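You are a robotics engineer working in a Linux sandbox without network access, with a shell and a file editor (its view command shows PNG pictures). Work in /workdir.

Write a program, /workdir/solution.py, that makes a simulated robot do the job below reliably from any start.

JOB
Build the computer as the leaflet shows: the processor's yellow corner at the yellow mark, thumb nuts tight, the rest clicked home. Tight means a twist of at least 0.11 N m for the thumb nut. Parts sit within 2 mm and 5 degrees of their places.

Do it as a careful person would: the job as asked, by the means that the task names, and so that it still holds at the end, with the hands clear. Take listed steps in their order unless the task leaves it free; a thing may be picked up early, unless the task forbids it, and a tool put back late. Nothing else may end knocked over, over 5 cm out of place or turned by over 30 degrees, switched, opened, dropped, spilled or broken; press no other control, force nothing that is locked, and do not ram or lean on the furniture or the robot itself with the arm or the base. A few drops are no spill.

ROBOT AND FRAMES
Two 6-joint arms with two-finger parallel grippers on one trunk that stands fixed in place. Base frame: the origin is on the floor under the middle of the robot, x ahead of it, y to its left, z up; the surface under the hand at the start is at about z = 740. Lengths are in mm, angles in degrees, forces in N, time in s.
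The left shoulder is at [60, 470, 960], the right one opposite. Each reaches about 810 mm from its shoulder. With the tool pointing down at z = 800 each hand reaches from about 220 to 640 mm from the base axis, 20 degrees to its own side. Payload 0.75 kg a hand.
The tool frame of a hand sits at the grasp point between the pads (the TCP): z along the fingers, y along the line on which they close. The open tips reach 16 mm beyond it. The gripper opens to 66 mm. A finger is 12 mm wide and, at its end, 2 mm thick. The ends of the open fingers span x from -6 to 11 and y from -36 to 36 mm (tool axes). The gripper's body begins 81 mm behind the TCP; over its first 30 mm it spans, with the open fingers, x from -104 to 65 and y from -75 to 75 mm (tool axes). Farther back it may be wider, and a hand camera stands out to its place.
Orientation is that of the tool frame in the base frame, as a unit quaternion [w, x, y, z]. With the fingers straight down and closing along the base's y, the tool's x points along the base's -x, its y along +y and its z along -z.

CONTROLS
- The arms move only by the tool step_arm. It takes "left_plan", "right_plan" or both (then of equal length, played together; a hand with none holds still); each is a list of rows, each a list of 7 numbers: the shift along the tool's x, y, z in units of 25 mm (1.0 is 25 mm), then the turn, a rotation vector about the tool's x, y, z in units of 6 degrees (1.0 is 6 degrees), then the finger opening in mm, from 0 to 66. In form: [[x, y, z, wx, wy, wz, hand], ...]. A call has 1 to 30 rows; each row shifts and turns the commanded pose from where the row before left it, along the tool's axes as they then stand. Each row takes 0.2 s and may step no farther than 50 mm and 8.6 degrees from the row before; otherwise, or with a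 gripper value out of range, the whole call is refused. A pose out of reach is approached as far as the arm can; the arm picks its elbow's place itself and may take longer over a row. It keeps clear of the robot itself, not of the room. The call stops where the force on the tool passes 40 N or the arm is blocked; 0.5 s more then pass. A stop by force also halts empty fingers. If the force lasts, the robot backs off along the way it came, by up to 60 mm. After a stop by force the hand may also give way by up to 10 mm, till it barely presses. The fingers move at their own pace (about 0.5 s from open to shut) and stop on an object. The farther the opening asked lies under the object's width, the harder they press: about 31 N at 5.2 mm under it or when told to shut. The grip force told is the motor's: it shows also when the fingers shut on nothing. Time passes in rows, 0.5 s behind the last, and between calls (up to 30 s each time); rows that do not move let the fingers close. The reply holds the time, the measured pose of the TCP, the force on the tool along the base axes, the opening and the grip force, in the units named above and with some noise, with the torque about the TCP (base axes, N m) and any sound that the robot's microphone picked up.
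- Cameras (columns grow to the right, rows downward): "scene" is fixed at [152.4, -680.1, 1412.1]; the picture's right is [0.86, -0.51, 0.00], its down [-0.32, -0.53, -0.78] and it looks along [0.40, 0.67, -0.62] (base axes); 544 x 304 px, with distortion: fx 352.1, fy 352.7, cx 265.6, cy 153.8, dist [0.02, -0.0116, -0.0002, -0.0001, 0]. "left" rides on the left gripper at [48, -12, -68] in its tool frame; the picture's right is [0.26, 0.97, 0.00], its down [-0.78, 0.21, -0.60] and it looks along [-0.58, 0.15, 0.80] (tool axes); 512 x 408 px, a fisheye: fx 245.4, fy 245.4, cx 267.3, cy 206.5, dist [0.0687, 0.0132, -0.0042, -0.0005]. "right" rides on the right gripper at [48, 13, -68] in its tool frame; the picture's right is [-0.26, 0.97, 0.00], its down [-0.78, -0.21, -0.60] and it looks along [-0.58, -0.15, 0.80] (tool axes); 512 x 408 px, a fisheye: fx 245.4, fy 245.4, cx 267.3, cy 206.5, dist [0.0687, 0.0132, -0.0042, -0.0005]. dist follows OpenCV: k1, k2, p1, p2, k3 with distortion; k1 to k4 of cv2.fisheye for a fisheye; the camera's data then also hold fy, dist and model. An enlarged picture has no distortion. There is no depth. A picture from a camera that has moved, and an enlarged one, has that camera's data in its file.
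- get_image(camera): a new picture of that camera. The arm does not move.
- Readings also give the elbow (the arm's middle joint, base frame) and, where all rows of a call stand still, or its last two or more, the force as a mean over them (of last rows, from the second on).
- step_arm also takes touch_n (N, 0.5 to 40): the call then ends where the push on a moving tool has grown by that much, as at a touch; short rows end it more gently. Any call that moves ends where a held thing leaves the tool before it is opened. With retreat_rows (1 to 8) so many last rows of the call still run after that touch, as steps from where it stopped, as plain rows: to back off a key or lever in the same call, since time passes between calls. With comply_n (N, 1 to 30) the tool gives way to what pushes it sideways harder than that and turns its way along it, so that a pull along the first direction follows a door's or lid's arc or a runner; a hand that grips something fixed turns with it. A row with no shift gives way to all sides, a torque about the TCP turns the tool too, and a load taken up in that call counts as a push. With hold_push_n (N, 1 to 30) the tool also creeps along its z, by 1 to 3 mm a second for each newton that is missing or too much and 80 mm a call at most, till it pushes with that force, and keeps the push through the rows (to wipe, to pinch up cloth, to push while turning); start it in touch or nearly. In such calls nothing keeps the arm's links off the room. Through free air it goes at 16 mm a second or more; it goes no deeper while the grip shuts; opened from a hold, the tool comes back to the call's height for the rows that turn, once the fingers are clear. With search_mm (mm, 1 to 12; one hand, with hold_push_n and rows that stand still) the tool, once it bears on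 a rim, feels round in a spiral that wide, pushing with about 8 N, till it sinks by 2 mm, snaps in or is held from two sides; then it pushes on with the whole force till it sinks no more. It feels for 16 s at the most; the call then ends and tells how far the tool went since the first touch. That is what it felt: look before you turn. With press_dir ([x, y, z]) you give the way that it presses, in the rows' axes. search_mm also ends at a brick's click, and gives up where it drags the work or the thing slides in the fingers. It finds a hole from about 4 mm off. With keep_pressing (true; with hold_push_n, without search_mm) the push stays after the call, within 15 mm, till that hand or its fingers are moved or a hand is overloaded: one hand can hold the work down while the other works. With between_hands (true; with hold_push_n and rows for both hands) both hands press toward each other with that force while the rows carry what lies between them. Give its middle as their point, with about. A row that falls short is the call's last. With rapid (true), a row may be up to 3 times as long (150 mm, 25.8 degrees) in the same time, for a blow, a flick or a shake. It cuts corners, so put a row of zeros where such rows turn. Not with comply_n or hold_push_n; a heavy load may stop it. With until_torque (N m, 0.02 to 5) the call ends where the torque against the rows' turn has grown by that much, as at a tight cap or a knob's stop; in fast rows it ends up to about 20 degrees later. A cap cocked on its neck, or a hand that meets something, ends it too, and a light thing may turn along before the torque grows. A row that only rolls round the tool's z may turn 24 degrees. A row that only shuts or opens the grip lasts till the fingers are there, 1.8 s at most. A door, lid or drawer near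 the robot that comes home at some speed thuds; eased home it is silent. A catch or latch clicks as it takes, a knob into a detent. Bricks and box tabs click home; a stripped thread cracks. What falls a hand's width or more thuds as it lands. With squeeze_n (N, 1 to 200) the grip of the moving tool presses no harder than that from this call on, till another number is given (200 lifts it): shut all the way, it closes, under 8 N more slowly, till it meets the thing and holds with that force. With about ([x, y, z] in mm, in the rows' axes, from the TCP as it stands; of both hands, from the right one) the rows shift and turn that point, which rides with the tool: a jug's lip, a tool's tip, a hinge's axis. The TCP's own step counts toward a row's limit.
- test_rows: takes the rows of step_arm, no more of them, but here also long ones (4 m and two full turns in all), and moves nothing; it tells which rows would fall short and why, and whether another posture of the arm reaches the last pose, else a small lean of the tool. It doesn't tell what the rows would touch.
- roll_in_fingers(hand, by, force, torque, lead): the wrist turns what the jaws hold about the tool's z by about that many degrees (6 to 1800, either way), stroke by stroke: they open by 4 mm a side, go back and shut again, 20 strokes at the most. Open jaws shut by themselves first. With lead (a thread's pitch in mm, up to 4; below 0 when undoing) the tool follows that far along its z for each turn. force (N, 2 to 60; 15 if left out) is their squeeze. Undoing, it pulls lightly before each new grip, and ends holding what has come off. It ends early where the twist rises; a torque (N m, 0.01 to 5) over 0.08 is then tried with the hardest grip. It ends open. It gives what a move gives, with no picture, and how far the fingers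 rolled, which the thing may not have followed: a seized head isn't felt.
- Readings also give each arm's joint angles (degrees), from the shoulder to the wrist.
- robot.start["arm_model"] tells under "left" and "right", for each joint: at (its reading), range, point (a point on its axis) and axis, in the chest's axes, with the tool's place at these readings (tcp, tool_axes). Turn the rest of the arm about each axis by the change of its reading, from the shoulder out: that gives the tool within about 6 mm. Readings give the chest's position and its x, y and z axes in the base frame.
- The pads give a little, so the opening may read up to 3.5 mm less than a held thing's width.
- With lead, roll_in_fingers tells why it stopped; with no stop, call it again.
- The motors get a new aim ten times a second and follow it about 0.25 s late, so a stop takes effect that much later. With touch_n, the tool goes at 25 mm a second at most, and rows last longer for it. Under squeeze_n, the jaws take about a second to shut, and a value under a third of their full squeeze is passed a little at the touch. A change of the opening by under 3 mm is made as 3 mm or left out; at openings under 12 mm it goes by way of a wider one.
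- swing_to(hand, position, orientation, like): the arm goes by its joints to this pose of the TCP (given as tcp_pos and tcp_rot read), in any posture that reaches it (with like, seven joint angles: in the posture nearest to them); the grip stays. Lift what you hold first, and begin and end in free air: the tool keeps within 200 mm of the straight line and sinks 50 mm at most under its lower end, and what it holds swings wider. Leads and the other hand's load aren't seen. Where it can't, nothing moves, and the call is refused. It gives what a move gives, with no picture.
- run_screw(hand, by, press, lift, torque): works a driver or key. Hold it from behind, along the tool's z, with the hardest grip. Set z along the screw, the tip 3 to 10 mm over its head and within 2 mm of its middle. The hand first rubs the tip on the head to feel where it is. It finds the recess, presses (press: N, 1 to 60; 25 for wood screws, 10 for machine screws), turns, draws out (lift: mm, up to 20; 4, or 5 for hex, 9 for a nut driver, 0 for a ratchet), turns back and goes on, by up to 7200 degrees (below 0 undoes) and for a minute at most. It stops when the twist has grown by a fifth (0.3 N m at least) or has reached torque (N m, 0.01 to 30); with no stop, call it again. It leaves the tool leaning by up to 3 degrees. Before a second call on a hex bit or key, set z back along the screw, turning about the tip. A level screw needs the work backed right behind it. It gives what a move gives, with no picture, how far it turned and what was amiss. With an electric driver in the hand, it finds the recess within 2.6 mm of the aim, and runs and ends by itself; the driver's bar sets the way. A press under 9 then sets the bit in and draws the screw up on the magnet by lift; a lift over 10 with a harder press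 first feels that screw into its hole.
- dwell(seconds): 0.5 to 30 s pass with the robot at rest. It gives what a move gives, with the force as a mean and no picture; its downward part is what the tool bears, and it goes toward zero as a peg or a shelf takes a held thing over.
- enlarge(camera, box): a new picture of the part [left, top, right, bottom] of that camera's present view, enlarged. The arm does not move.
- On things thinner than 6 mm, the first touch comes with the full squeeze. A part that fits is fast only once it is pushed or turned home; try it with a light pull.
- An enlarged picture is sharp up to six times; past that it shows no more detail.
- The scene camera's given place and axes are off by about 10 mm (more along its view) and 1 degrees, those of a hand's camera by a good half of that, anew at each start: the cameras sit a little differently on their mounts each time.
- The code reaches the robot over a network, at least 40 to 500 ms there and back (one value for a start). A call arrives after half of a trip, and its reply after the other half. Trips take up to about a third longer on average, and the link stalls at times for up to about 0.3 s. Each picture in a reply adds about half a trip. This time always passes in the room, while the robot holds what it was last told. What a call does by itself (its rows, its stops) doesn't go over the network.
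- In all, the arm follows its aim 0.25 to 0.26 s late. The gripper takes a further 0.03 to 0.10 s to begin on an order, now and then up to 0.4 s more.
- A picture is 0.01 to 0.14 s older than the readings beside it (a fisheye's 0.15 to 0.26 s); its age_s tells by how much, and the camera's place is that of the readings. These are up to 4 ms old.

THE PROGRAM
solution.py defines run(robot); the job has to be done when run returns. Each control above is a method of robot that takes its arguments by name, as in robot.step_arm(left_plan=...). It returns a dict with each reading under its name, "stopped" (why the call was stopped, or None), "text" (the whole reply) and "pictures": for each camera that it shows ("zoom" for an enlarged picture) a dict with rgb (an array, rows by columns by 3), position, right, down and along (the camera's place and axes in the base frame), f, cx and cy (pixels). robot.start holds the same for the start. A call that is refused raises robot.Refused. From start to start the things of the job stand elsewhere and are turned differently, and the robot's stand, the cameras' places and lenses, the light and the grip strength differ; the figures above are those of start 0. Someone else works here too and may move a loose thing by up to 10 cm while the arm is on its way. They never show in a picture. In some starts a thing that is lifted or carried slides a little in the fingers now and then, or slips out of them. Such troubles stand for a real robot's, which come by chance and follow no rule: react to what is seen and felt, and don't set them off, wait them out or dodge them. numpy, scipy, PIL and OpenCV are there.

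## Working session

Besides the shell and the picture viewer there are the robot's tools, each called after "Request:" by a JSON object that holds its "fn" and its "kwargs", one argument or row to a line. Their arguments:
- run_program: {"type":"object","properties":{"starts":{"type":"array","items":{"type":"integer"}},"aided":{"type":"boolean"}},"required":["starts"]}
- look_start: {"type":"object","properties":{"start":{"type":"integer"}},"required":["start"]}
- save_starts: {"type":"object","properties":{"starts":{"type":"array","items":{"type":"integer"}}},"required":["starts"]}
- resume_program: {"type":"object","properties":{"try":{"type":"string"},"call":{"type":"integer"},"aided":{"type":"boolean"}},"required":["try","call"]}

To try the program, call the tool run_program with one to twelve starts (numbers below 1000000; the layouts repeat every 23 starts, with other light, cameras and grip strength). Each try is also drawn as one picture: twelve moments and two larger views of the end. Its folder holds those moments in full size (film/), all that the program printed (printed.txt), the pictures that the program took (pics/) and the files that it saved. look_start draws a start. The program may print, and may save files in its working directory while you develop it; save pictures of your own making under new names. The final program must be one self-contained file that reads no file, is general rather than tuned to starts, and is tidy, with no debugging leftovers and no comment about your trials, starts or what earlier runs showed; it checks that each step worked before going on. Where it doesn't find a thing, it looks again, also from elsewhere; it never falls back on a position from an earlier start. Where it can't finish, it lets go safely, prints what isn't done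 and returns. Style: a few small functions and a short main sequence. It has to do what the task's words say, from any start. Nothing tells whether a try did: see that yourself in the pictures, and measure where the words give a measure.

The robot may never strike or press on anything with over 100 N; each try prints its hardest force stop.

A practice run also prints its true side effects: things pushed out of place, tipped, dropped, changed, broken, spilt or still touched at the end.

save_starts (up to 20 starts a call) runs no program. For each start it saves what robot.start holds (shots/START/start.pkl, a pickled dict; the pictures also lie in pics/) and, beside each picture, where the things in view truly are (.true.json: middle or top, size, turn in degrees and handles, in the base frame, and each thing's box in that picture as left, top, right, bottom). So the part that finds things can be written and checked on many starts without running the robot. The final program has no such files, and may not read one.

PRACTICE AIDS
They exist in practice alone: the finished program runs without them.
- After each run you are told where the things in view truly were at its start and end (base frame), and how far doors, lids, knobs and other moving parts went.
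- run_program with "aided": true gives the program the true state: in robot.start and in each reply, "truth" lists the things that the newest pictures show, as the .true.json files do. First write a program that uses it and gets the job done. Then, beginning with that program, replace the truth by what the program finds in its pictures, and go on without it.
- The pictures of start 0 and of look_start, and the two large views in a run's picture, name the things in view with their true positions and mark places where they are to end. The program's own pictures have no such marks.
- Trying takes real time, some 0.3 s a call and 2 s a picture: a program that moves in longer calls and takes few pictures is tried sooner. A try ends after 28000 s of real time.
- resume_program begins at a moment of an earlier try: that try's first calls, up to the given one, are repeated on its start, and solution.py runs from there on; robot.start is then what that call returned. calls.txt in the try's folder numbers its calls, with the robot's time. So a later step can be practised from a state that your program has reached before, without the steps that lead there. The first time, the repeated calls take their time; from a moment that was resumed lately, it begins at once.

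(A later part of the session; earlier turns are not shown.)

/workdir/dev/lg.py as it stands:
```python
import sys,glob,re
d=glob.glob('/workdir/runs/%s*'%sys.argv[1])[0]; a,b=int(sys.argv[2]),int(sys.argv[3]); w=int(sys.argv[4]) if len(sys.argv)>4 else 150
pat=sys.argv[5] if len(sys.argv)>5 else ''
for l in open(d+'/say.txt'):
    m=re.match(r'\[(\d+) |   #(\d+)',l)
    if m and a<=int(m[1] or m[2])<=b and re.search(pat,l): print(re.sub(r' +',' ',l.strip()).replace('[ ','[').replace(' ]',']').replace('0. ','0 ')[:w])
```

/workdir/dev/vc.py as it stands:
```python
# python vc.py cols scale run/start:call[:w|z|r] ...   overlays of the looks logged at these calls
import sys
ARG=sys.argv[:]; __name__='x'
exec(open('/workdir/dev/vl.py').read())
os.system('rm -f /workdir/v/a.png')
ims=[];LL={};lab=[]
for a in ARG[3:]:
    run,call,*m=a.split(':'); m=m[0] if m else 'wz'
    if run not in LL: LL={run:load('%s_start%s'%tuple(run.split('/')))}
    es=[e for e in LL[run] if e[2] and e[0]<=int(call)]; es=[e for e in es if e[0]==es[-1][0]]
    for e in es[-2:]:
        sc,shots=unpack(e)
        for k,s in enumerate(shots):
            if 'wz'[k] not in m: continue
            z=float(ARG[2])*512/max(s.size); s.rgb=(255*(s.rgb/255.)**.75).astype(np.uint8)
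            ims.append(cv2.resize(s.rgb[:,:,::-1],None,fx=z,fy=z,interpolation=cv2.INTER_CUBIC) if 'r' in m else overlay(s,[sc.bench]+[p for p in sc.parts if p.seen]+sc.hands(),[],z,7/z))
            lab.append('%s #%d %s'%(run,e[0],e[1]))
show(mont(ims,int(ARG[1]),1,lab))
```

```bash
cd /workdir/dev; cat src/g_plan.py src/e_arm.py
```

```text
# ---------------------------------------------------------------- planning

TIP_SKIN, ROOT_SKIN, PALM_SKIN = Shape(FINGER[:1]).skin(4), Shape(FINGER[1:]).skin(10), PALM.skin(12)
FIXTURES = Shape(BENCH.solids[4:]).skin(6)
BALL = unit([(x, y, z) for x in (-1, 0, 1) for y in (-1, 0, 1) for z in (-1, 0, 1) if x or y or z])


def hand_skin(arm, opening):
    """Points on a hand in the tool frame, and the room that each of them wants."""
    fingers = [(skin + Y * opening / 2) * [1, s, 1] for skin in (TIP_SKIN, ROOT_SKIN) for s in (1, -1)]
    camera = apply(EYES[arm.side], 10.5 * BALL - 11 * Z)
    points = np.vstack(fingers + [camera, PALM_SKIN])
    return points, np.interp(points[:, 2], [-100, -60, 0], [5, 3.5, 0])


def room(scene, arm, tool, opening, moved=None):
    """The room that a hand has to spare at a pose, with some parts put at other poses."""
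    points, wanted = hand_skin(arm, opening)
    points, moved = apply(tool, points), moved or {}
    spare = [(body.distance(points) - wanted).min() for body in (scene.bench, scene.leaflet)]
    for part in scene.parts:
        if part.seen or part in moved:
            free = (Body(part.shape, moved.get(part, part.pose)).distance(points) - wanted).min()
            spare.append(max(free, 0.1 + free / 60) if part.rolls and part not in moved else free)
    return min(spare)


def headroom(scene, arm, tool):
    """The room round a hand and its load on the way somewhere, less what the load needs to swing in the fingers."""
    points, swing = hand_skin(arm, arm.width)[0][::3], 0
    if arm.held:
        points, swing = np.vstack([points, apply(inv(arm.grasp.pose), arm.held.kind.skin)]), 0.2 * arm.held.shape.radius
    points, bodies = apply(tool, points), [scene.bench] + [p for p in scene.parts if p.seen and p is not arm.held]
    return min(scene.leaflet.distance(points).min() + 3 + swing / 2, *(body.distance(points, 30 + swing).min() - swing for body in bodies))


def gape(grasp):
    """How far to open the fingers round a part."""
    return min(OPEN, grasp.width + 11)


def snug_gape(scene, arm, part, grasp):
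    """The opening that leaves the fingers the most room between a part and what stands beside it."""
    tool = shifted(part.pose @ grasp.pose, 2 * Z)
    return max(gape(grasp) - np.arange(6), key=lambda opening: room(scene, arm, tool, opening, {part: part.pose}) + opening / 6)


def reach_cost(arm, tools, spare=0):
    """What it costs to work at one or many poses: infinite out of reach, more near the joints' limits or leaning."""
    margin = np.minimum(arm.margin(tools), arm.margin(shifted(tools, 25 * Z)) + 2)
    lean = np.arccos(np.clip(-tools[..., 2, 2], -1, 1))
    cost = 3 * np.exp((spare - np.maximum(margin, 0)) / 2.5) + 0.25 * lean * (1 + lean ** 2) + arm.dread(tools)
    return np.where(margin > 0, cost, np.inf)


def room_cost(scene, arm, part, pose, grasp):
    spare = np.inf
    for lift, opening in ((0, gape(grasp)), (14, gape(grasp)), (0, grasp.width + 1)):
        moved = {part: pose if opening > grasp.width + 1 else shifted(pose, -999 * Z)}
        spare = min(spare, room(scene, arm, shifted(pose @ grasp.pose, lift * Z), opening, moved))
        if spare <= 0:
            return np.inf
    return 2 * np.exp(-spare)


def elbow_room(scene, arm, q, other_q=None, links=slice(None)):
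    """The room between an arm, or some of its links, and the other arm."""
    other = scene.other(arm)
    balls = other.balls(other.q if other_q is None else other_q)
    return (np.linalg.norm(arm.balls(q)[:, None] - balls, axis=2) - RADII - RADII[:, None])[links].min()


def load_room(arm, q, part, pose):
    """The room between an arm and a part that the other one carries."""
    return (Body(part.shape, pose).distance(arm.balls(q), 90) - RADII).min()


def crowded(scene, arm, q):
    """Whether the other arm is in the way of an arm or its load."""
    other = scene.other(arm)
    return elbow_room(scene, arm, q) < 25 or arm.held and load_room(other, other.q, arm.held, arm.true(q) @ inv(arm.grasp.pose)) < 10


def travel(scene, arm, goal, shoo=True):
    """Carry a hand to a pose, just high enough to clear everything."""
    start = arm.tool
    for height in np.arange(min(start[2, 3], goal[2, 3]), 330, 15):
        high = [shifted(T, Z * max(0, height - T[2, 3])) for T in (start, goal)]
        ends = arm.solve(high[0], arm.q), arm.solve(high[1])
        count = int(max(np.abs(ends[1] - ends[0]).max() / 7, np.linalg.norm(gap(*high)[:3]) / 30)) + 2
        across = list(np.linspace(*ends, count))
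        if all(headroom(scene, arm, arm.true(q)) > 24 and arm.clearance(forward(arm.side, q)) > 10 for q in across):
            break
    up = arm.line(start, high[0], 15)[:-2] if high[0][2, 3] > start[2, 3] + 1 else []
    down = [arm.solve(between(high[1], goal, s), ends[1]) for s in np.linspace(0, 1, int((high[1] - goal)[2, 3] / 15) + 2)]
    say('travel', arm.side, arm.held and arm.held.kind.name, start[2, 3], height, goal[2, 3])
    if shoo and any(crowded(scene, arm, q) for q in up[2:] + across + down):
        park(scene, scene.other(arm))
    if up:
        arm.follow(up)
    arm.regain()
    if min(abs(q[4]) for q in across) < 12:
        for q in across[4::5] + across[-1:]:
            arm.swing(q + arm.slack(q).mean(0))
        across = []
    arm.follow(across + down)


def park(scene, arm):
    travel(scene, arm, arm.berth, shoo=False)


def viewpoint(arm, point, azimuth, tilt, roll, distance):
    """The tool pose from which a hand's camera sees a point just past the fingers."""
    R = aimed(azimuth, tilt, roll) @ rot(18 * Y)
    return frame(point - distance * aimed(azimuth, tilt)[:, 2] - R @ arm.eye[:3, 3], R)


def visible(scene, camera, points, other, q, without):
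    """The share of some points that a camera can see past the other arm, at these joint angles, and the parts."""
    rays, far = unit(points - camera), np.linalg.norm(points - camera, axis=1)
    bodies = other.bodies(q) + [scene.bench, scene.leaflet] + [p for p in scene.parts if p.seen and p not in without]
    balls = other.balls(q)[LINKS_ONLY] - camera
    along = np.clip(rays @ balls.T, 0, far[:, None])
    hidden = ((balls ** 2).sum(1) - 2 * along * (rays @ balls.T) + along ** 2 < RADII[LINKS_ONLY] ** 2).any(1)
    return np.mean((cast(bodies, camera, rays)[0] > far - 1) & ~hidden)


def vantage(scene, arm, part, pose, dislike, trip=()):
    """The cost and pose of a hand's best view of a part at a pose, clear of the other arm's joint angles in `trip`."""
    points, point = apply(pose, part.kind.skin[::max(1, len(part.kind.skin) // 60)]), apply(pose, part.shape.middle)
    other, options = scene.other(arm), []
    for azimuth, tilt, roll, distance in product(range(-180, 180, 15), (12, 25, 38, 50, 60), (0, 180), (170, 220, 280, 340)):
        tool = viewpoint(arm, point, azimuth, tilt, roll, distance + part.shape.radius / 2)
        if arm.margin(tool) > 4:
            q = arm.solve(tool)
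            options.append((distance / 400 + dislike(azimuth, tilt) + np.abs(q - arm.q).max() / 400 + arm.dread(tool), tool, q))
    best = np.inf, None
    for cost, tool, q in sorted(options, key=lambda option: option[0]):
        if (cost < best[0] and all(elbow_room(scene, arm, q, at) > 35 for at in trip) and headroom(scene, arm, tool) > 28
                and (not trip or load_room(arm, q, part, shifted(pose, 50 * Z)) > 25)):
            cost += 3 * (1 - visible(scene, (tool @ arm.eye)[:3, 3], points, other, trip[0] if trip else other.q, [part]))
            best = min(best, (cost, tool), key=lambda option: option[0])
    return best


def approach(scene, part, dislike):
    """Take the free hand that can see a part best to where it does."""
    busy = [arm.q for arm in scene.arms if arm.held]
    views = [(*vantage(scene, arm, part, part.pose, dislike, busy), arm) for arm in scene.arms if not arm.held]
    _, tool, arm = min(views, key=lambda view: view[0])
    if tool is None:
        raise Trouble('no camera gets a view of the %s' % part.kind.name)
    arm.opening = OPEN
    travel(scene, arm, tool)
    return arm


def watch(scene, arm, part, pose, grasp):
    """Take a free hand to where it sees a part well at a pose, out of the way of the other hand's trip there."""
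    other, ends = scene.other(arm), (pose @ grasp.pose, part.pose @ grasp.pose)
    trip = [*(other.solve(T) for T in ends), *np.linspace(*(other.solve(shifted(T, 60 * Z)) for T in ends), 5)]
    closing, steep = heading(ends[0][:3, 1]), 48 if part.shape.radius < 120 else 38

    def dislike(azimuth, tilt):
        aside = np.sin(np.radians(azimuth - closing)) ** 2
        return (0.5 * aside + 2 * aside ** 2) * (0.3 if part.kind.turns is ANY_TURN else 1) + abs(tilt - steep) / 40

    _, post = vantage(scene, arm, part, pose, dislike, trip)
    if post is not None:
        arm.opening = OPEN
        travel(scene, arm, post)
        scene.track_build(arm, 2)
        scene.look(arm, apply(pose, part.shape.middle), part.shape.radius + 25, host=scene.parts[0])


class Rooms:
    """What the lack of room round a part costs for each grasp, worked out only once."""

    def __init__(self, scene, part):
        self.scene, self.part, self.known = scene, part, {}

    def __call__(self, a, pose, grasp):
        key = a, ((pose @ grasp.pose).round(1) + 0.0).tobytes()
            self.known[key] = room_cost(self.scene, self.scene.arms[a], self.part, pose, grasp)


def cheapest(tables, extra, limit=15):
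    """The least cost in each of some tables, and its index; `extra` adds to an index's cost, and is slow to ask."""
    rows, asked = np.array(tables).reshape(len(tables), -1), set()
    while True:
        fresh = set(rows.argmin(1)[rows.min(1) < limit]) - asked
        if not fresh:
            return np.where(rows.min(1) < limit, rows.min(1), np.inf), np.array(np.unravel_index(rows.argmin(1), np.shape(tables[0]))).T
        for k in fresh:
            rows[:, k] += extra(*np.unravel_index(k, np.shape(tables[0])))
        asked |= fresh


class Stop:
    """The ways to hold a part at a pose, with their costs for either hand; a part that is held now has just one."""

    def __init__(self, scene, part, grips, pose=None, force=0):
        holder = scene.holder(part) if pose is None else None
        self.part, self.pose, self.rooms = part, part.pose if pose is None else pose, not holder and Rooms(scene, part)
        if holder:
            self.grips, self.costs = Grips([holder.grasp]), np.where([[arm is holder] for arm in scene.arms], 0, np.inf)
        else:
            self.grips, self.costs = grips, grips.costs + [reach_cost(arm, self.pose @ grips.tools, force / 10) for arm in scene.arms]

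    def room(self, a, g):
        return self.rooms and self.rooms(a, self.pose, self.grips.grasps[g])

    def full_costs(self):
        """The costs with those for room, which take long to work out."""
        return np.array([[cost + self.room(a, g) if cost < 6 else np.inf for g, cost in enumerate(row)]
                         for a, row in enumerate(self.costs)])


class Carry:
    """The best hand and grasp for taking a part from a stop to a pose, or to one that is like it."""

    def __init__(self, scene, start, goal, force=0, limit=15):
        kind, grips, rooms = start.part.kind, start.grips, Rooms(scene, start.part)
        ends = kind.alike(goal)
        costs = np.array([[reach_cost(arm, end @ grips.tools, force / 10) for end in ends] for arm in scene.arms])
        costs += start.costs[:, None] + np.abs(wrap(np.array(kind.turns)))[:, None] / 900
        (self.cost,), ((a, e, g),) = cheapest(
            [costs], lambda a, e, g: start.room(a, g) + (start.room(a, g) < limit and rooms(a, ends[e], grips.grasps[g])), limit)
        self.arm, self.grasp, self.end = scene.arms[a], grips.grasps[g], ends[e]


def free_spots(scene, part):
    """Some poses in which a part can rest on the near side of the mat, with room round it."""
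    kind, rng = part.kind, np.random.default_rng(0)
    points = np.vstack([FIXTURES] + [apply(other.pose, other.kind.skin) for other in scene.parts if other.seen and other is not part])
    points = points[(points[:, 0] < 20) & (points[:, 2] < 45)]
    spots = [frame((x, y, 0), rot(Z * turn)) @ kind.rest for x, y, turn in rng.uniform((-165, -240, 0), (-85, 280, 360), (1500, 3))]
    feet = kind.hull[apply(kind.rest, kind.hull)[:, 2] < 2]
    return [spot for spot in spots if apply(spot, feet)[:, 0].min() > -172
            and kind.shape.distance(apply(inv(spot), points), 8).min() > 6][:300]


def plan_relay(scene, part, goal, force, limit):
    """The first of two carries by way of a free spot on the mat, if they cost less than the limit."""
    usual, spots, start = part.kind.usual, free_spots(scene, part), Stop(scene, part, part.kind.every)
    legs = (start.grips, start.full_costs()), (usual, np.min([Stop(scene, part, usual, end).costs for end in part.kind.alike(goal)], 0))
    rough = [sum(np.min(costs + [reach_cost(arm, spot @ grips.tools) for arm in scene.arms]) for grips, costs in legs) for spot in spots]
    best = None
    for k in np.argsort(rough)[:25]:
        if rough[k] > limit - (1.5 if best else 0):
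            break
        second = Carry(scene, Stop(scene, part, usual, spots[k]), goal, force, limit)
        first = Carry(scene, start, spots[k], 0, limit - second.cost) if second.cost < limit else second
        if first.cost + second.cost < limit:
            limit, best = first.cost + second.cost, first
    return best


MEETINGS = np.array([frame(at, aimed(*turn)) for at in ((280, 0, 140), (340, 0, 170))
                     for turn in product(range(0, 360, 20), range(10, 90, 15), range(0, 360, 20))])
STAND_OFF = 110


def hands_room(*hands):
    """The room between two hands on one part, each given with its grasp, while either of them draws back."""
    spare = 30
    for (arm, grasp), (other, held) in permutations(hands):
        points, wanted = hand_skin(arm, gape(grasp))
        tree = cKDTree(apply(held.pose, np.vstack([hand_skin(other, width)[0] for width in (held.width, gape(held))])))
        for distance in (0, 20, 45, 75):
            if spare > -3:
                apart, _ = tree.query(apply(backed(grasp.pose, distance), points), distance_upper_bound=35)
                spare = min(spare, (apart - 2.4 * wanted - 4).min())
    return spare


def plan_meeting(scene, giver, held, grasp):
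    """The cost and the giver's pose of the best place in the air for the other hand to take a part over."""
    arms = giver, scene.other(giver)
    tools = shifted(MEETINGS, (arms[0].shoulder + arms[1].shoulder) * [0.5, 0.5, 0])
    tools = tools[giver.margin(tools) > 5]
    poses = tools, tools @ inv(held.pose) @ grasp.pose
    costs = sum(reach_cost(arm, T, 4) + reach_cost(arm, backed(T, STAND_OFF)) / 4 for arm, T in zip(arms, poses))
    for k in np.argsort(costs)[:min(8, np.sum(costs < 8))]:
        joints = [arm.solve(T[k]) for arm, T in zip(arms, poses)]
< truncated lines 291-323 >
...f an arm's readings: joint offsets, flex of shoulder and elbow, place of the base, play in the joints.
OFFSET, FLEX, BASE, PLAY = slice(0, 6), slice(6, 8), slice(8, 11), slice(11, 17)
PLAY_SIZE = np.array([0.08, 0.08, 0.08, 0.15, 0.15, 0.15])
FIRST_DOUBT = np.diag(np.r_[1.5, 1.2, 1.5, 2.5, 2.5, 2.5, 1, 1, 15, 15, 1, PLAY_SIZE] ** 2)
HAND_BALLS = np.array([(0, 0, -196, 38), (0, 0, -150, 49), (-85, 0, -114, 38), (54, 0, -86, 22),
                       *[(0, s * y, z, r) for s in (1, -1) for y, z, r in ((46, -88, 44), (31, -47, 42), (30, 0, 27))]])
PLATFORM, PEDESTAL = np.array([162, 823]), np.array([90, 903])
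CLOUD = np.vstack([np.zeros(3), np.random.default_rng(0).normal(size=(2000, 3))])
RADII, LINKS_ONLY = np.r_[np.full(7, 50), np.full(7, 42), HAND_BALLS[:, 3]], slice(16)


class Trouble(Exception):
    """A step did not go as it should."""


class Refusal(Trouble):
    """The robot would not make a move."""


class Slip(Trouble):
    """What the fingers grip has slid in them."""


class Arm:
    """One arm: its readings, the joint angles it is told, and what pictures have taught about its errors."""

    def __init__(self, robot, side):
        self.robot, self.side, self.eye = robot, side, EYES[side]
        self.errors = np.r_[np.zeros(8), -KIT_AT, np.zeros(6)]
        self.doubt, self.edges = FIRST_DOUBT, np.zeros((2, 6))
        self.opening, self.held, self.grasp, self.clicked, self.located = OPEN, None, None, False, False
        self.meeting, self.mishaps = False, []
        self.q = None
        self.read(robot.start)
        self.aim = self.q + self.slack(self.q).mean(0)
        self.sample = robot.start['pictures'][side]

    def read(self, reply):
        side = self.side
        w, *v = reply[side + '_tcp_rot']
        q = np.delete(reply[side + '_joint angles'], 2) * SIGNS[side]
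        self.refine(q, frame(reply[side + '_tcp_pos'], Rotation.from_quat([*v, w]).as_matrix()))
        self.force, self.moment = np.array(reply[side + '_force']), np.array(reply[side + '_moment'])
        self.width = reply[side + '_grip_width']

    def refine(self, q, tool):
        """Take in joint readings, sharpened by the finer reading of the tool's pose."""
        J = jacobian(self.side, q)
        q = q + np.linalg.solve(J.T @ J + 2 * np.eye(6), J.T @ gap(tool, forward(self.side, q)))
        if self.q is not None:
            keep = np.ones(17)
            keep[PLAY] = np.exp(-np.abs(q - self.q) / 6 - 0.05)
            self.errors, self.doubt = self.errors * keep, self.doubt * np.outer(keep, keep)
            self.doubt[PLAY, PLAY] += np.diag((1 - keep[PLAY] ** 2) * PLAY_SIZE ** 2)
        self.q = q

    def levers(self, q):
        """The lever (m) that a weight at the tool has on each joint."""
        return -np.degrees(jacobian(self.side, q)[2]) / 1000

    def joint_errors(self, q):
        """The matrix that turns the errors into angles at the joints."""
        M = np.zeros((6, 17))
        M[:, OFFSET] = M[:, PLAY] = np.eye(6)
        M[1:3, FLEX] = np.diag(self.levers(q)[1:3] - [0.5, 0.3])
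        return M

    def true(self, q):
        return shifted(forward(self.side, q + self.joint_errors(q) @ self.errors), self.errors[BASE])

    @property
    def tool(self):
        return self.true(self.q)

    @property
    def shoulder(self):
        return SHOULDER[self.side] + self.errors[BASE]

    @property
    def berth(self):
        """The pose at which the hand is out of the way."""
        side = np.sign(SHOULDER[self.side][1])
        return frame(self.shoulder + [230, -60 * side, 20], aimed(-15 * side, 0))

    def solve(self, T, near=None):
        """The joint readings at which the tool truly stands at T."""
        q = inverse(self.side, shifted(T, -self.errors[BASE]), near)
        return q - self.joint_errors(q) @ self.errors

    def margin(self, T):
        """How many degrees the tightest joint has to spare at one or many poses; nearness to the robot counts too."""
        T = shifted(T, -self.errors[BASE])
        q = bent_down(self.side, T)
        stretched, q = q[..., 2] < LOWEST[2], q - self.errors[OFFSET]
        spare = np.minimum(np.minimum(q - LOWEST, HIGHEST - q).min(-1), q[..., 4] - 8)
        return np.where(stretched, -99.0, np.minimum(spare, self.clearance(T) / 2.5 - 5))

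    def clearance(self, T):
        """The room between the hand, at poses in the base frame, and the robot's platform or the arm's pedestal."""
        balls = HAND_BALLS[:, :3] @ T[..., :3, :3].swapaxes(-1, -2) + T[..., None, :3, 3]
        out = np.linalg.norm(balls[..., :2] - SHOULDER[self.side][:2], axis=-1)
        beyond = np.array([balls[..., ::2] - PLATFORM, np.stack([out, balls[..., 2]], -1) - PEDESTAL])
        return (np.linalg.norm(np.maximum(beyond, 0), axis=-1) - HAND_BALLS[:, 3]).min((0, -1))

    def dread(self, T):
        """A price on one or many poses that are like those at which this hand has met with trouble."""
        return sum(1.2 * np.exp(-((T[..., :3, 3] - at[:3, 3]) ** 2).sum(-1) / 60 ** 2
                                - (3 - (T[..., :3, :3] * at[:3, :3]).sum((-1, -2))) / 0.12) for at in self.mishaps)

    def sensitivity(self, lever=(0, 0, 0)):
        """How the errors shift and turn the tool, or a point that lies so far from it."""
        H = jacobian(self.side, self.q) @ self.joint_errors(self.q)
        H[:3] += np.cross(np.radians(H[3:].T), lever).T
        H[:3, BASE] = np.eye(3)
        return H

    def learn(self, tool, doubt):
        """Kalman update from a sighting of the tool's true pose."""
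        H = self.sensitivity()
        gain = self.doubt @ H.T @ np.linalg.inv(H @ self.doubt @ H.T + doubt)
        self.errors = self.errors + gain @ gap(tool, self.tool)
        self.doubt = self.doubt - gain @ H @ self.doubt

    def bodies(self, q=None):
        tool = self.tool if q is None else self.true(q)
        return [Body(shape, tool @ frame(Y * s * self.width / 2)) for shape, s in zip(FINGERS, (1, -1))] + [Body(PALM, tool)]

    def balls(self, q):
        """The middles of the balls that cover the arm."""
        frames = chain(self.side, q + self.joint_errors(q) @ self.errors)
        shoulder, elbow, wrist = (frames[k][:3, 3] for k in (0, 2, 3))
        return np.vstack([np.linspace(shoulder, elbow, 7), np.linspace(elbow, wrist, 7),
                          apply(frames[-1], HAND_BALLS[:, :3])]) + self.errors[BASE]

    def slack(self, q):
        """How far the command must lead each joint to move it down and up its scale, against weight and friction."""
        lever = self.levers(q)
        sag = -lever * [0, 2.35, 1.4, 3.5, 3, 0]
        if self.held:
            sag = sag + self.bear(apply(inv(self.grasp.pose), self.held.shape.middle), self.held.kind.weight * Z, q)
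        friction = np.array([0.25, 0.21 + abs(lever[1]), 0.35, 0.15, 0.17, 0.3])
        return np.array([sag - friction, sag + friction]) + self.edges

    def call(self, control, **arguments):
        """Work a control, and take in the readings, the sound of a catch, and the loss of a held part."""
        try:
            reply = getattr(self.robot, control)(**arguments)
        except self.robot.Refused as refusal:
            raise Refusal('the %s arm refused: %s' % (self.side, refusal))
        self.read(reply)
        for line in reply['text'].splitlines():
            if line.startswith('heard') and ('snap' in line or 'pop' in line):
                self.clicked = line.rfind('snap') > line.rfind('pop')
        if reply['stopped'] or 'out of reach' in reply['text']:
            self.aim = self.q + self.slack(self.q).mean(0)
        if part := self.held:
            part.pose = part.carried = self.tool @ inv(self.grasp.pose)
            if self.width < 0.6 * self.grasp.width - 2:
                self.held, part.pose = None, part.rested if np.hypot(*gap(part.pose, part.rested)[:2]) < 50 else part.pose
                raise Trouble('the %s slipped out of the fingers' % part.kind.name)
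        if reply['stopped']:
            raise (Slip if 'left the tool' in reply['stopped'] else Trouble)('the %s arm %s' % (self.side, reply['stopped']))

    def swing(self, aim):
        T = forward(self.side, aim)
        *v, w = Rotation.from_matrix(T[:3, :3]).as_quat()
        self.call('swing_to', hand=self.side, position=T[:3, 3].tolist(), orientation=[w, *v],
                  like=np.insert(aim * SIGNS[self.side], 2, 0).tolist())
        self.aim, self.edges = aim, 0.6 * self.edges

    def regain(self):
        """Make the command what it is thought to be, where the arm stands; close to the robot that may be refused."""
        with suppress(Refusal):
            self.swing(self.q + self.slack(self.q).mean(0))

    def send(self, aims, **options):
        """Play commanded joint angles as rows."""
        rows, last = [], self.aim
        for aim in aims:
            aim = np.clip(aim, LOWEST - [4, 3, 8, 9, 4, 4], HIGHEST + [4, 0.9, 6, 9, 5, 4])
            d = gap(forward(self.side, aim), forward(self.side, last))
            count = int(max(np.linalg.norm(d[:3]) / 42, np.linalg.norm(d[3:]) / 7.5, np.abs(aim - last).max() / 12)) + 1
            steps = np.linspace(last, aim, count + 1)
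            for a, b in zip(steps, steps[1:]):
                d = untwist(inv(forward(self.side, a)) @ forward(self.side, b))
                rows.append((b, [*(d / [25, 25, 25, 6, 6, 6]).round(6).tolist(), float(self.opening)]))
            last = aim
        for start in range(0, len(rows), 30):
            some = rows[start:start + 30]
            self.aim = some[-1][0]
            self.call('step_arm', **{self.side + '_plan': [row for _, row in some]}, **options)

    def follow(self, path, free=True, opening=None, **options):
        """Move through joint readings, leading each joint by its slack; in free air, learn that slack."""
        lead, last, aims, heading_ = self.aim - self.q, self.q, [], np.zeros(6)
        if opening is not None:
            self.opening, aims = opening, [self.aim]
        for q in path:
            lead = np.clip(lead + 10 * (q - last), *self.slack(q))
            heading_ = np.clip(heading_ + q - last, -0.3, 0.3)
            aims.append(q + lead)
            last = q
        before = self.q
        self.send(aims, **options)
        if free:
            self.learn_slack(heading_ * (np.abs(self.q - before) > 0.15))

    def learn_slack(self, moved):
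        beyond = self.aim - self.q - self.slack(self.q)
        at_edge = [(moved < -0.1) | (beyond[0] < 0), (moved > 0.1) | (beyond[1] > 0)]
        self.edges = np.clip(self.edges + 0.35 * beyond * at_edge, -0.8, 0.8)
        self.edges[:, 3:] = self.edges[:, 3:].mean(0)

    def line(self, start, goal, pace):
        """Joint readings along a straight line, `pace` mm apart and closer toward the end."""
        d = gap(goal, start)
        count = int(max(np.linalg.norm(d[:3]), 4 * np.linalg.norm(d[3:])) / pace) + 1
        shares = np.r_[np.arange(1, count) / count, 1 - 0.4 / count, 1 - 0.12 / count, 1]
        path = [self.q]
        for share in shares:
            path.append(self.solve(between(start, goal, share), path[-1]))
        return path[1:]

    def move(self, goal, pace=10, free=True):
        self.follow(self.line(self.tool, goal, pace), free)

    def nudge(self, goal, point, free=True):
        """Bring a point of the tool to its goal by a pure shift of the command, which leaves the wrist calm."""
        tool, J = self.tool, jacobian(self.side, self.q)
        J[:3] += np.cross(np.radians(J[3:].T), tool[:3, :3] @ point).T
        miss = np.r_[apply(goal, point) - apply(tool, point), gap(goal, tool)[3:]]
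        band, per_mm = self.slack(self.q), np.linalg.inv(jacobian(self.side, self.aim))[:, :3]
        shift, before = np.zeros(3), self.q
        for size in (5, 2, 0.7, 0.25):
            shifts = shift + size * CLOUD
            lead = np.clip(self.aim - self.q, *band) + shifts @ per_mm.T
            left = miss - (lead - np.clip(lead, *band)) @ J.T
            shift = shifts[(((left / [0.3, 0.3, 1, 1, 1, 1]) ** 2).sum(1) + (shifts ** 2).sum(1) / 150).argmin()]
        self.send([inverse(self.side, shifted(forward(self.side, self.aim), shift), self.aim)])
        if free:
            self.learn_slack(self.q - before)

    def miss(self, goal, point):
        return apply(goal, point) - apply(self.tool, point)

    def settle(self, goal, point=PINCH, within=(0.6, 1.5, 0.9), tries=6):
        """Correct the tool until a point of it is close enough to its goal: sideways, in height and in angle."""
        for _ in range(tries):
            miss, askew = self.miss(goal, point), np.abs(gap(goal, self.tool)[3:]).max()
            if askew > within[2] or miss[2] > within[1] or np.linalg.norm(miss) > 5:
                self.follow([self.solve(goal, self.q)] * 2)
            elif np.hypot(*miss[:2]) > within[0] or miss[2] < -within[1]:
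                self.nudge(goal, point)
            else:
                return True
        return False

    def lower(self, goal, point, entry):
        """Creep straight down to a pose, or until something bears the tool; tells the height that is left.

        The last of the way before the height `entry` is only taken when the point is well in line.
        """
        stuck = waited = 0
        while stuck < 3 and self.miss(goal, point)[2] < -0.4:
            *aside, height = -self.miss(goal, point)
            wait = entry + 0.5 < height < entry + 3 and np.hypot(*aside) > 0.7 and waited < 3
            step = 0.2 if wait else min(2.5, max(1.6, height - entry - 2.2)) if height > entry else 2.5
            self.nudge(shifted(goal, max(height - step, -0.8) * Z), point, free=height - step > entry + 0.5)
            waited += wait
            stuck = stuck + 1 if not wait and height + self.miss(goal, point)[2] < 0.4 else 0
        return -self.miss(goal, point)[2]

    def grip(self, opening):
        self.opening = float(np.clip(opening, 0, OPEN))
        self.send([self.aim], squeeze_n=200)

    def hold(self, part, grasp):
        self.held, self.grasp, self.clicked = part, Grasp(grasp.pose, grasp.width), False
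        self.grasp.pose = inv(part.pose) @ self.tool

    def bear(self, point, force, q):
        """The lead of each joint that makes a point of the tool push with a force."""
        lever = self.true(q)[:3, :3] @ point
        J = jacobian(self.side, q)
        return (np.degrees(J[:3]).T @ force + J[3:].T @ np.cross(lever, force)) / STIFFNESS

    def press(self, point, force, rows=4):
        """Push a point of the tool with a force from where it stands, and wait for it to give."""
        sag = self.slack(self.q)
        lead = self.bear(point, force, self.q)
        lead = lead + sag.mean(0) + np.clip(lead, *(sag - sag.mean(0)))
        self.send(list(np.linspace(self.aim, self.q + lead, rows + 1)[1:]) + [self.q + lead])

    def relax(self, point):
        """Ease a push off without pulling."""
        self.press(point, -2.5 * Z, 3)
```

```bash
cd /workdir/dev; python lg.py 055_start422 1800 1850 200 'INSTALL|pick look|gripped|sight|peck|settled|travel|press|#|gape|DONE'; python vc.py 3 0.8 055/422:1858:z 055/422:1987:z 055/422:1990:z 055/422:1987:w 055/422:1990:w 055/422:1995:w; cat src/c_kit.py | sed -n 1,250p
```

```text
[1801 3830s] sight True [np.True_, np.True_] [-0.34 -0.42 37.91 -2.59 0.47 -0.15] [-1.59 0.18 -0.15 1.66 -0.54 0.93]
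[1806 3844s] settled [1.02 0.02 1.77 -0.14 0.1 -0.09]
[1812 3847s] sight True [np.True_, np.True_] [-0.22 1.29 29.29 1.24 0.72 0.47] [-2.12 0.06 -0.76 0.14 -0.9 0.33]
[1816 3859s] settled [-1.16 -1.01 -2.8 -0.17 0.34 -0.08]
[1822 3862s] sight True [np.True_, np.True_] [-0.13 -0.66 23.94 0.14 -0.73 0.25] [-1.97 -0.09 -0.36 -0.2 0.23 -0.05]
[1826 3874s] settled [-0.39 0.43 -0.56 0.08 -0.04 -0.01]
[1834 3881s] peck 0 [0.17 0.79 17.77 0.77 -0.79 0.95] [0.6 2.9 3.7]
[1839 3887s] peck 1 [-0.28 1.55 17.64 0.16 -0.25 0.51] [-4. -2.4 3.3]
[1844 3893s] peck 2 [0.04 1.03 17.72 0.04 0.35 -0.12] [-5. -2.6 3.2]
[1850 3900s] peck 3 [-0.63 0.71 17.42 0.94 -1.09 0.91] [2.8 3.2 7.2]


# ---------------------------------------------------------------- the kit
# The world frame is the kit's: its origin is the middle of the mat's top, its axes are the base's.

BLUE, WOOD, GREY, BLACK, GREEN = (77, 106, 139), (135, 108, 80), (112, 121, 129), (28, 30, 32), (64, 110, 88)
WHITE, GOLD, DARK, RED, TEAL = (215, 225, 228), (170, 160, 94), (75, 82, 86), (142, 33, 30), (50, 145, 152)
YELLOW, COPPER, PURPLE, CREAM = (230, 209, 84), (140, 80, 38), (80, 45, 125), (226, 226, 212)
STEEL, LIME, SLATE, OLIVE = (200, 215, 215), (90, 186, 100), (50, 70, 95), (100, 110, 35)
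ROSE, MAROON, MOSS, ASH = (165, 50, 58), (95, 20, 22), (55, 95, 78), (85, 86, 92)
QUARTERS = ((1, 1), (-1, 1), (-1, -1), (1, -1))
BOARD_HOLES = ((-90, -90), (90, 90), (-50, -90), (-30, 90))
MAT_EDGE = -177.75


def rounded(x, y, dx, dy, r, z0, z1, colour, **more):
    a = np.radians([0, 30, 60, 90])
    return prism([(x + sx * (dx / 2 - r + r * c), y + sy * (dy / 2 - r + r * s))
                  for sx, sy in QUARTERS for c, s in zip(np.cos(a), np.sin(a))], z0, z1, colour, **more)


def socket(x, y, dx, dy, wall, z0, z1, reach=(999, 999), colour=ASH, side=BLACK, weight=0.4):
    """Walls with a bevelled mouth round an opening; they may only reach some way from its corners."""
    walls, half = [], np.array([dx, dy]) / 2
    for axis, sign in product((0, 1), (1, -1)):
        u, v, gap = half[axis], half[1 - axis] + wall * (half[axis] <= half[1 - axis]), half[1 - axis] - reach[1 - axis]
        profile = (u + wall, z0), (u + wall, z1), (u + 0.45 * wall, z1), (u, z1 - 0.75 * wall), (u, z0)
        walls += [Solid([(*np.add((x, y), (sign * a, b)[::1 - 2 * axis]), z) for a, z in profile for b in span], colour, side, weight)
                  for span in (((gap, v), (-gap, -v)) if gap > 0 else ((-v, v),))]
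    return walls


BENCH = Shape([
    box(-215, 400, -800, 800, -40, -8, WOOD, weight=0),
    block(0, 0, 355.5, 831.2, -8, 0, BLUE, side=WOOD, weight=0.5),
    *[box(-180, 180, s * 418.3, s * 432, -8, 12.7, WOOD, weight=0.2) for s in (1, -1)],
    *[disc(-120, y, 2.2, 0, 7, SLATE, sides=6, weight=0) for y in (135, 83, 31, -21)],
    block(-115, 210, 20, 20, 0, 10, BLUE, weight=0), *[block(50, y, 170, 10, 0, 12, BLUE, weight=0) for y in (230, 350)],
    *[block(110, y, 78, 15, 0, 17, SLATE, weight=0) for y in (-300, -360)],
    *[block(90, y, 137, 7, 0, 7.9, SLATE, weight=0) for y in (-195, -240)]])
PLATE = Shape([
    rounded(45, 0, 219.6, 300, 8, 0, 10, GREY, side=DARK),
    *[disc(45.1 + x, 39.8 + y, 5.6, 10, 18.4, (225, 215, 140), sides=6, side=(95, 82, 45)) for x, y in BOARD_HOLES],
    *[disc(45.1 + x, 39.8 + y, 2.4, 18.4, 28.3, STEEL, weight=0.5) for x, y in BOARD_HOLES[:2]],
    *[disc(45.1 + x, 39.8 + y, 2.2, 18.4, 24, GREY, weight=0) for x, y in BOARD_HOLES[2:]],
    disc(-29.8, -110.6, 13.9, 10, 28, DARK, side=BLACK), disc(-29.8, -110.6, 9.6, 28, 28.1, (8, 8, 8)),
    *[wall for y in (-93, -127) for wall in socket(95.5, y, 70.6, 7.6, 4.1, 10, 31.9, colour=GREY)]])
LEAFLET = Shape([box(195, 400, -300, 300, -8, 300, WHITE, weight=0)])

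BOARD = Shape([
    block(0, 0, 200, 200, 0, 2, GREEN),
    block(42, 12, 38.1, 38.1, 2, 3.8, GOLD), *socket(42, 12, 38.4, 38.4, 2.9, 2, 7.1, (8.2, 8.2)),
    block(-16, 25, 20.1, 70, 2, 3.7, ASH, side=BLACK), *socket(-16, 25, 22.6, 72.6, 2.1, 2, 7.5, (2.3, 27.2)),
    prism([(10.6, 31.2), (10.6, 43.4), (22.7, 43.4)], 2, 2.1, YELLOW),
    block(-84, -50, 27.3, 29.3, 2, 6.2, ASH, side=BLACK),
    *[wall for x, y, length in ((-88, 46.4, 25.8), (-52, 16, 86.7))
      for wall in socket(x, y, 2, length, 2.95, 2, 8.6, colour=WHITE, side=DARK)],
    *[wall for y in (-65.9, -87.9) for wall in socket(30, y, 128.4, 2, 2.95, 2, 8.6)],
    box(-14.8, 74.9, 76.2, 99.8, 2, 29.1, STEEL, side=MOSS),
    *[disc(42, y, 4.5, 2, 13.8, WHITE, side=MOSS, weight=0.5) for y in (-40, 64)],
    *[disc(42, y, 2, 13.8, 25, STEEL, weight=0) for y in (-40, 64)],
    *[disc(88, 12 * k - 22, 3.1, 2, 9.6, WHITE, side=MOSS) for k in range(7)],
    *[disc(x, y, r, 2, z, colour) for x, y in BOARD_HOLES for r, z, colour in ((5.7, 2.1, WHITE), (3, 2.2, BLACK))]])
PROCESSOR = Shape([block(0, 0, 38, 38, 0, 1.3, GREEN), block(0, 0, 33.8, 33.8, 1.3, 4, (150, 161, 154)),
                   prism([(-16.5, 16.5), (-16.5, 3.5), (-3.5, 16.5)], 4, 4.1, YELLOW)])
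COOLER = Shape([block(0, 0, 36, 36, 0, 9.4, COPPER, weight=0), block(0, 0, 52.2, 78.4, 9.4, 31.8, COPPER, weight=0.6),
                block(0, 0, 18, 119.8, 6.5, 8.5, STEEL), *[disc(0, y, 3.05, 8.5, 8.6, BLACK) for y in (52, -52)],
                *socket(0, 0, 50.9, 50.9, 1.95, 31.8, 36.6, (9.6, 9.6))])
FAN = Shape([rounded(0, 0, 50.1, 50.1, 3, 0, 15.2, CREAM, side=(157, 157, 140)), disc(0, 0, 22.9, 15.2, 15.3, (57, 57, 53))])
SINK = Shape([block(0, 0, 22, 72, 0, 4.5, (38, 18, 78), side=PURPLE),
              *[block(x, 0, 2, 72, 4.5, 14, (125, 85, 165), side=(50, 28, 95), weight=1 if abs(x) > 8 else 0.4)
                for x in range(-10, 11, 4)]])
NUT = Shape([disc(0, 0, 5.3, 0, 29, RED, side=MAROON), disc(0, 0, 8.8, 29, 41.8, MAROON, side=MAROON),
             disc(0, 0, 8.1, 41.8, 43, RED, side=MAROON)])
MEMORY = Shape([block(0, 0, 132.2, 7.4, 5.8, 36, ROSE), box(-66.5, -35, -3.8, 3.8, 33.8, 36.1, WHITE),
                block(0, 0, 128, 1.6, 0, 6, OLIVE, weight=0.5)])
GRAPHICS = Shape([box(-8, 8, -83.9, 78.2, 5.6, 70.6, (72, 73, 72), side=(42, 44, 48)), block(0, 0, 1.6, 86, 0, 5.6, OLIVE, weight=0.5),
                  box(-9, 9, 78.2, 79.2, 5.6, 75, GREY, weight=0.15)])
SOUND = Shape([box(-5.9, 5.9, -59.4, 46.9, 6, 57, YELLOW), block(0, 0, 1.6, 25, 0, 6, OLIVE, weight=0.5),
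               box(-9, 9, 46.9, 48.1, 6, 61, GREY, weight=0.15)])
DRIVE = Shape([block(0, 0, 69.6, 6.9, 0, 100, TEAL), box(-25, 25, 3.45, 3.55, 29.5, 71.7, WHITE, weight=0.6)])
BUTTON = Shape([disc(0, 0, 9, 0, 17, SLATE, weight=0.3), disc(0, 0, 11.95, 17, 23.5, LIME, side=(60, 135, 70)),
                disc(0, 0, 8, 23.5, 25.5, LIME, weight=0)])

FINGER = [Solid([(x, y, 15) for x in (-2.2, 7.8) for y in (0, 1.4)]
                + [(x, y, -39) for x in (-20.4, 19.3) for y in (4.8, 22.9)], BLACK),
          Solid([(x, y, z) for z, xs, ys in ((-39, (-20.4, 19.3), (4.8, 22.9)), (-52, (-25, 29), (6, 28)),
                                             (-81, (-22, 22), (8, 28))) for x in xs for y in ys], BLACK, weight=0)]
FINGERS = Shape(FINGER), Shape([Solid(s.points * [1, -1, 1], BLACK, weight=s.weight) for s in FINGER])
PALM = Shape([box(-22, 22, -75, 75, -108, -81, BLACK, weight=0), box(-30, 30, -32, 32, -215, -108, BLACK, weight=0),
              box(-104, -30, -23, 23, -140, -96, BLACK, weight=0)])


PINCH = np.array([2.8, 0, 10])


class Grasp:
    """A way to hold a part: the tool's pose in the part's frame, the width held, and how much to shun it."""

    def __init__(self, pose, width, cost=0.0):
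        self.pose, self.width, self.cost, self.meant = pose, width, cost, pose

    def square(self):
        """Let the pads lie flat on the part, as they were meant to."""
        axis, pinch = self.meant[:3, 1], apply(self.pose, PINCH)
        pose = turned(self.pose, np.degrees(np.cross(self.pose[:3, 1], axis)), pinch)
        self.pose = shifted(pose, axis * (axis @ (apply(self.meant, PINCH) - pinch)))


def pinches(point, axis, width, way=-Z, tilts=range(-65, 66, 5), cost=0.0):
    """Grasps that close along `axis` and reach as deep as `point` along `way`, tilted about that axis."""
    found = []
    for tilt in tilts:
        along = rot(np.multiply(axis, tilt)) @ way
        middle = point - 5 * way * (np.cos(np.radians(tilt)) + abs(np.sin(np.radians(tilt))))
        for across in (axis, -axis):
            R = np.array([np.cross(across, along), across, along]).T
            found.append(Grasp(frame(middle - R @ PINCH, R), width, cost))
    return found


def slid(point, along, offsets, price, *how, cost=0.0, **more):
    """The same pinches at several offsets along a line, at a price for each mm."""
    return [g for d in offsets for g in pinches(np.array(point) + d * along, *how, cost=cost + price * abs(d), **more)]


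def round_pinches(point, width, tilts=range(-90, 91, 10), cost=0.0):
    return [g for turn in range(0, 180, 15) for g in pinches(np.array(point), rot(Z * turn) @ Y, width, -Z, tilts, cost)]


def box_pinches(middle, size, shares=(0,)):
    """Pinches across the narrow sides of a box from all round, at some shares of its length."""
    axes = np.eye(3)
    return [g for (a, b, c), sign in product(permutations(range(3)), (1, -1)) if size[a] < 55
            for g in slid(middle + sign * axes[b] * (min(12, size[b] - 1) - size[b] / 2), axes[c], np.multiply(shares, size[c]),
                          0.01, axes[a], size[a], way=sign * axes[b], tilts=range(-45, 46, 15), cost=0.8)]


class Grips:
    """A choice of grasps, with the tool's pose and the price of each."""

    def __init__(self, grasps):
        self.grasps, self.tools, self.costs = grasps, np.array([g.pose for g in grasps]), np.array([g.cost for g in grasps])


class Kind:
    """A kind of part: its shape, where the kit keeps it, how it can be held, and the turns that leave it alike.

    `rest` is how it may be put down on the mat, if at all; the `odd` grasps serve when it has fallen over.
    The `outline` stands in for a shape whose fine pattern would mislead a first rough fit.
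    """

    def __init__(self, name, shape, homes, grasps, turns=(0,), rest=None, odd=(), weight=0.3, outline=None):
        self.name, self.shape, self.homes, self.turns, self.rest, self.weight = name, shape, homes, turns, rest, weight
        self.usual, self.every, self.outline = Grips(grasps), Grips([*grasps, *odd]), outline or shape
        self.top = shape.high[(shape.low[:, :2] <= 1.5).all(1) & (shape.high[:, :2] >= -1.5).all(1), 2].max()
        self.palette, *self.dots = self.outline.dots(400)
        self.hull = shape.skin(shape.radius / 3)
        self.skin = shape.skin(max(5, shape.radius / 8))

    def alike(self, pose):
        return np.array([pose @ frame(R=rot(Z * turn)) for turn in self.turns])


ANY_TURN, UPRIGHT, LYING = range(0, 360, 15), frame(), frame((-20, 0, 5.3), rot(84 * Y))
KINDS = {kind.name: kind for kind in (
    Kind('plate', PLATE, [(0, 0, 0)], round_pinches((-29.8, -110.6, 15), 27.8, range(-40, 41, 20))
         + [g for y in (-93, -127) for g in slid((95.5, y, 19), X, range(-30, 31, 15), 0, Y, 15.6, tilts=range(-50, 51, 10))]),
    Kind('motherboard', BOARD, [(50, 290, 12)], slid((20, 88.1, 8), X, (0, -9, -18), 0.02, Y, 23.8), weight=2.5),
    Kind('processor', PROCESSOR, [(-115, 210, 10)],
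         [g for a, b in ((X, Y), (Y, X)) for g in slid((0, 0, 0.5), a, (0, -4, 4), 0.1, b, 38)],
         rest=UPRIGHT, odd=box_pinches((0, 0, 2), (38, 38, 4))),
    Kind('cooler', COOLER, [(-115, 330, 0)], slid((0, 0, 18), Y, (0, -10, 10, -20, 20), 0.05, X, 52.2),
         (0, 180), UPRIGHT, box_pinches((0, 0, 20.6), (52.2, 78.4, 22.4), (0, -0.4, 0.4))),
    Kind('thumb nut', NUT, [(-120, y, 0) for y in (135, 83, 31, -21)], round_pinches((0, 0, 30.5), 17.5),
         ANY_TURN, LYING, round_pinches((0, 0, 14), 10.6, range(40, 321, 20), 0.8)
         + pinches(np.array([3, 0, 21.5]), Z, 43, X, range(-60, 61, 15), 2)),
    Kind('fan', FAN, [(-120, -90, 0)], [g for a, b in ((X, Y), (Y, X)) for g in slid((0, 0, 5.5), a, (0, -7, 7), 0.05, b, 50)],
         (0, 90, 180, 270), UPRIGHT, box_pinches((0, 0, 7.6), (50, 50, 15.2), (0, -0.25, 0.25))),
    Kind('heat sink', SINK, [(-135, -185, 0)], slid((0, 0, 6), Y, (0, -12, 12, -24, 24), 0.03, X, 22),
         (0, 180), UPRIGHT, box_pinches((0, 0, 7), (22, 72, 14), (0, -0.35, 0.35)),
         outline=Shape([block(0, 0, 22, 72, 0, 14, (105, 65, 150), side=PURPLE)])),
    Kind('memory stick', MEMORY, [(90, -195, 2), (90, -240, 2)],
         [g for z in (19, 24) for g in slid((0, 0, z), X, range(-45, 46, 15), 0.04, Y, 7.1, cost=z / 30 - 0.6)],
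         odd=box_pinches((0, 0, 18), (132, 7.4, 36), (0, -0.2, 0.2, -0.4, 0.4))),
    Kind('sound card', SOUND, [(-85, -315, 2)], slid((0, -5, 36), Y, range(-30, 31, 15), 0.03, X, 11.8),
         odd=box_pinches((0, -3, 31.5), (11.8, 100, 51), (-0.3, 0.3, -0.42))),
    Kind('graphics card', GRAPHICS, [(-20, -315, 2)], slid((0, 0, 48), Y, range(-45, 46, 15), 0.03, X, 16),
         odd=box_pinches((0, -3, 38), (16, 162, 65), (0, -0.3, 0.3))),
    Kind('power button', BUTTON, [(-140, -290, 0)], round_pinches((0, 0, 18), 24),
         ANY_TURN, UPRIGHT, round_pinches((0, 0, 8), 18, range(100, 261, 20), 0.8)),
    Kind('drive', DRIVE, [(110, -300, 0), (110, -360, 0)], slid((0, 0, 78), X, (0, -15, 15), 0.03, Y, 6.9),
         odd=box_pinches((0, 0, 50), (69.6, 6.9, 100), (0, -0.3, 0.3))))}


class Part(Body):
    """A part; `seen` tells that its place is roughly known, `sure` that it can serve as a landmark."""

    def __init__(self, kind, home):
        super().__init__(kind.shape, frame(home))
        self.kind, self.seen, self.sure, self.fitted = kind, True, True, kind.name == 'plate'
        self.home, self.rested, self.carried, self.clicked = self.pose, self.pose, np.zeros((4, 4)), False

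    @property
    def middle(self):
        return apply(self.pose, self.shape.middle)

    @property
    def rolls(self):
        """Whether it is a nut on its side, which rolls out of a finger's way."""
        return self.kind.rest is LYING and self.pose[2, 2] < 0.5

    def level(self):
        """Roll a round part that lies on its side till its y is level, as its grasps need that."""
        axis = self.pose[:3, 2]
        if self.kind.turns is ANY_TURN and abs(axis[2]) < 0.9:
            y = unit(np.cross(Z, axis))
            self.pose = frame(self.pose[:3, 3], np.array([np.cross(y, axis), y, axis]).T)

    def like(self, goal):
        """Of the poses that are like the goal, the one nearest to the part's."""
        turn = rotvec(inv(goal) @ self.pose)[2]
        if self.kind.turns is not ANY_TURN:
            turn = min(self.kind.turns, key=lambda option: abs(wrap(option - turn)))
        return goal @ frame(R=rot(Z * turn))


class Seat:
    """A place on a host for a kind of part.

    Its guides begin `entry` mm higher, and hold the part from `inside` mm on; `force` is the most that clicks it home.
    """

    def __init__(self, name, host, at, entry, inside, force=0):
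        self.name, self.host, self.at, self.entry, self.inside, self.force = name, host, frame(at), entry, inside, force


STEPS = (
    Seat('motherboard', 'plate', (45.2, 39.7, 18.5), 10.5, 3.5),
    *[Seat('thumb nut', 'plate', (x, y, 25), 4.3, 1.5) for x, y in ((-44.9, -50.2), (135.1, 129.8))],
    Seat('processor', 'motherboard', (42, 12, 4), 3, 4),
    Seat('cooler', 'motherboard', (42, 12, 8), 10.5, 4),
    *[Seat('thumb nut', 'motherboard', (42, y, 21.2), 4.3, 1.5) for y in (-40, 64)],
    Seat('heat sink', 'motherboard', (-16, 25, 4), 3, 3.5, 26),
    Seat('fan', 'cooler', (0, 0, 32), 4, 3.5, 26),
    *[Seat('memory stick', 'motherboard', (30, y, 4), 5, 3.2, 26) for y in (-65.9, -87.9)],
    Seat('sound card', 'motherboard', (-88, 46.4, 4), 5, 3.2, 26),
    Seat('graphics card', 'motherboard', (-52, 16, 4), 5, 3.2, 26),
    Seat('power button', 'plate', (-29.8, -110.6, 12), 16, 10, 20),
    *[Seat('drive', 'plate', (95.5, y, 10), 22, 16, 26) for y in (-93, -127)])
```

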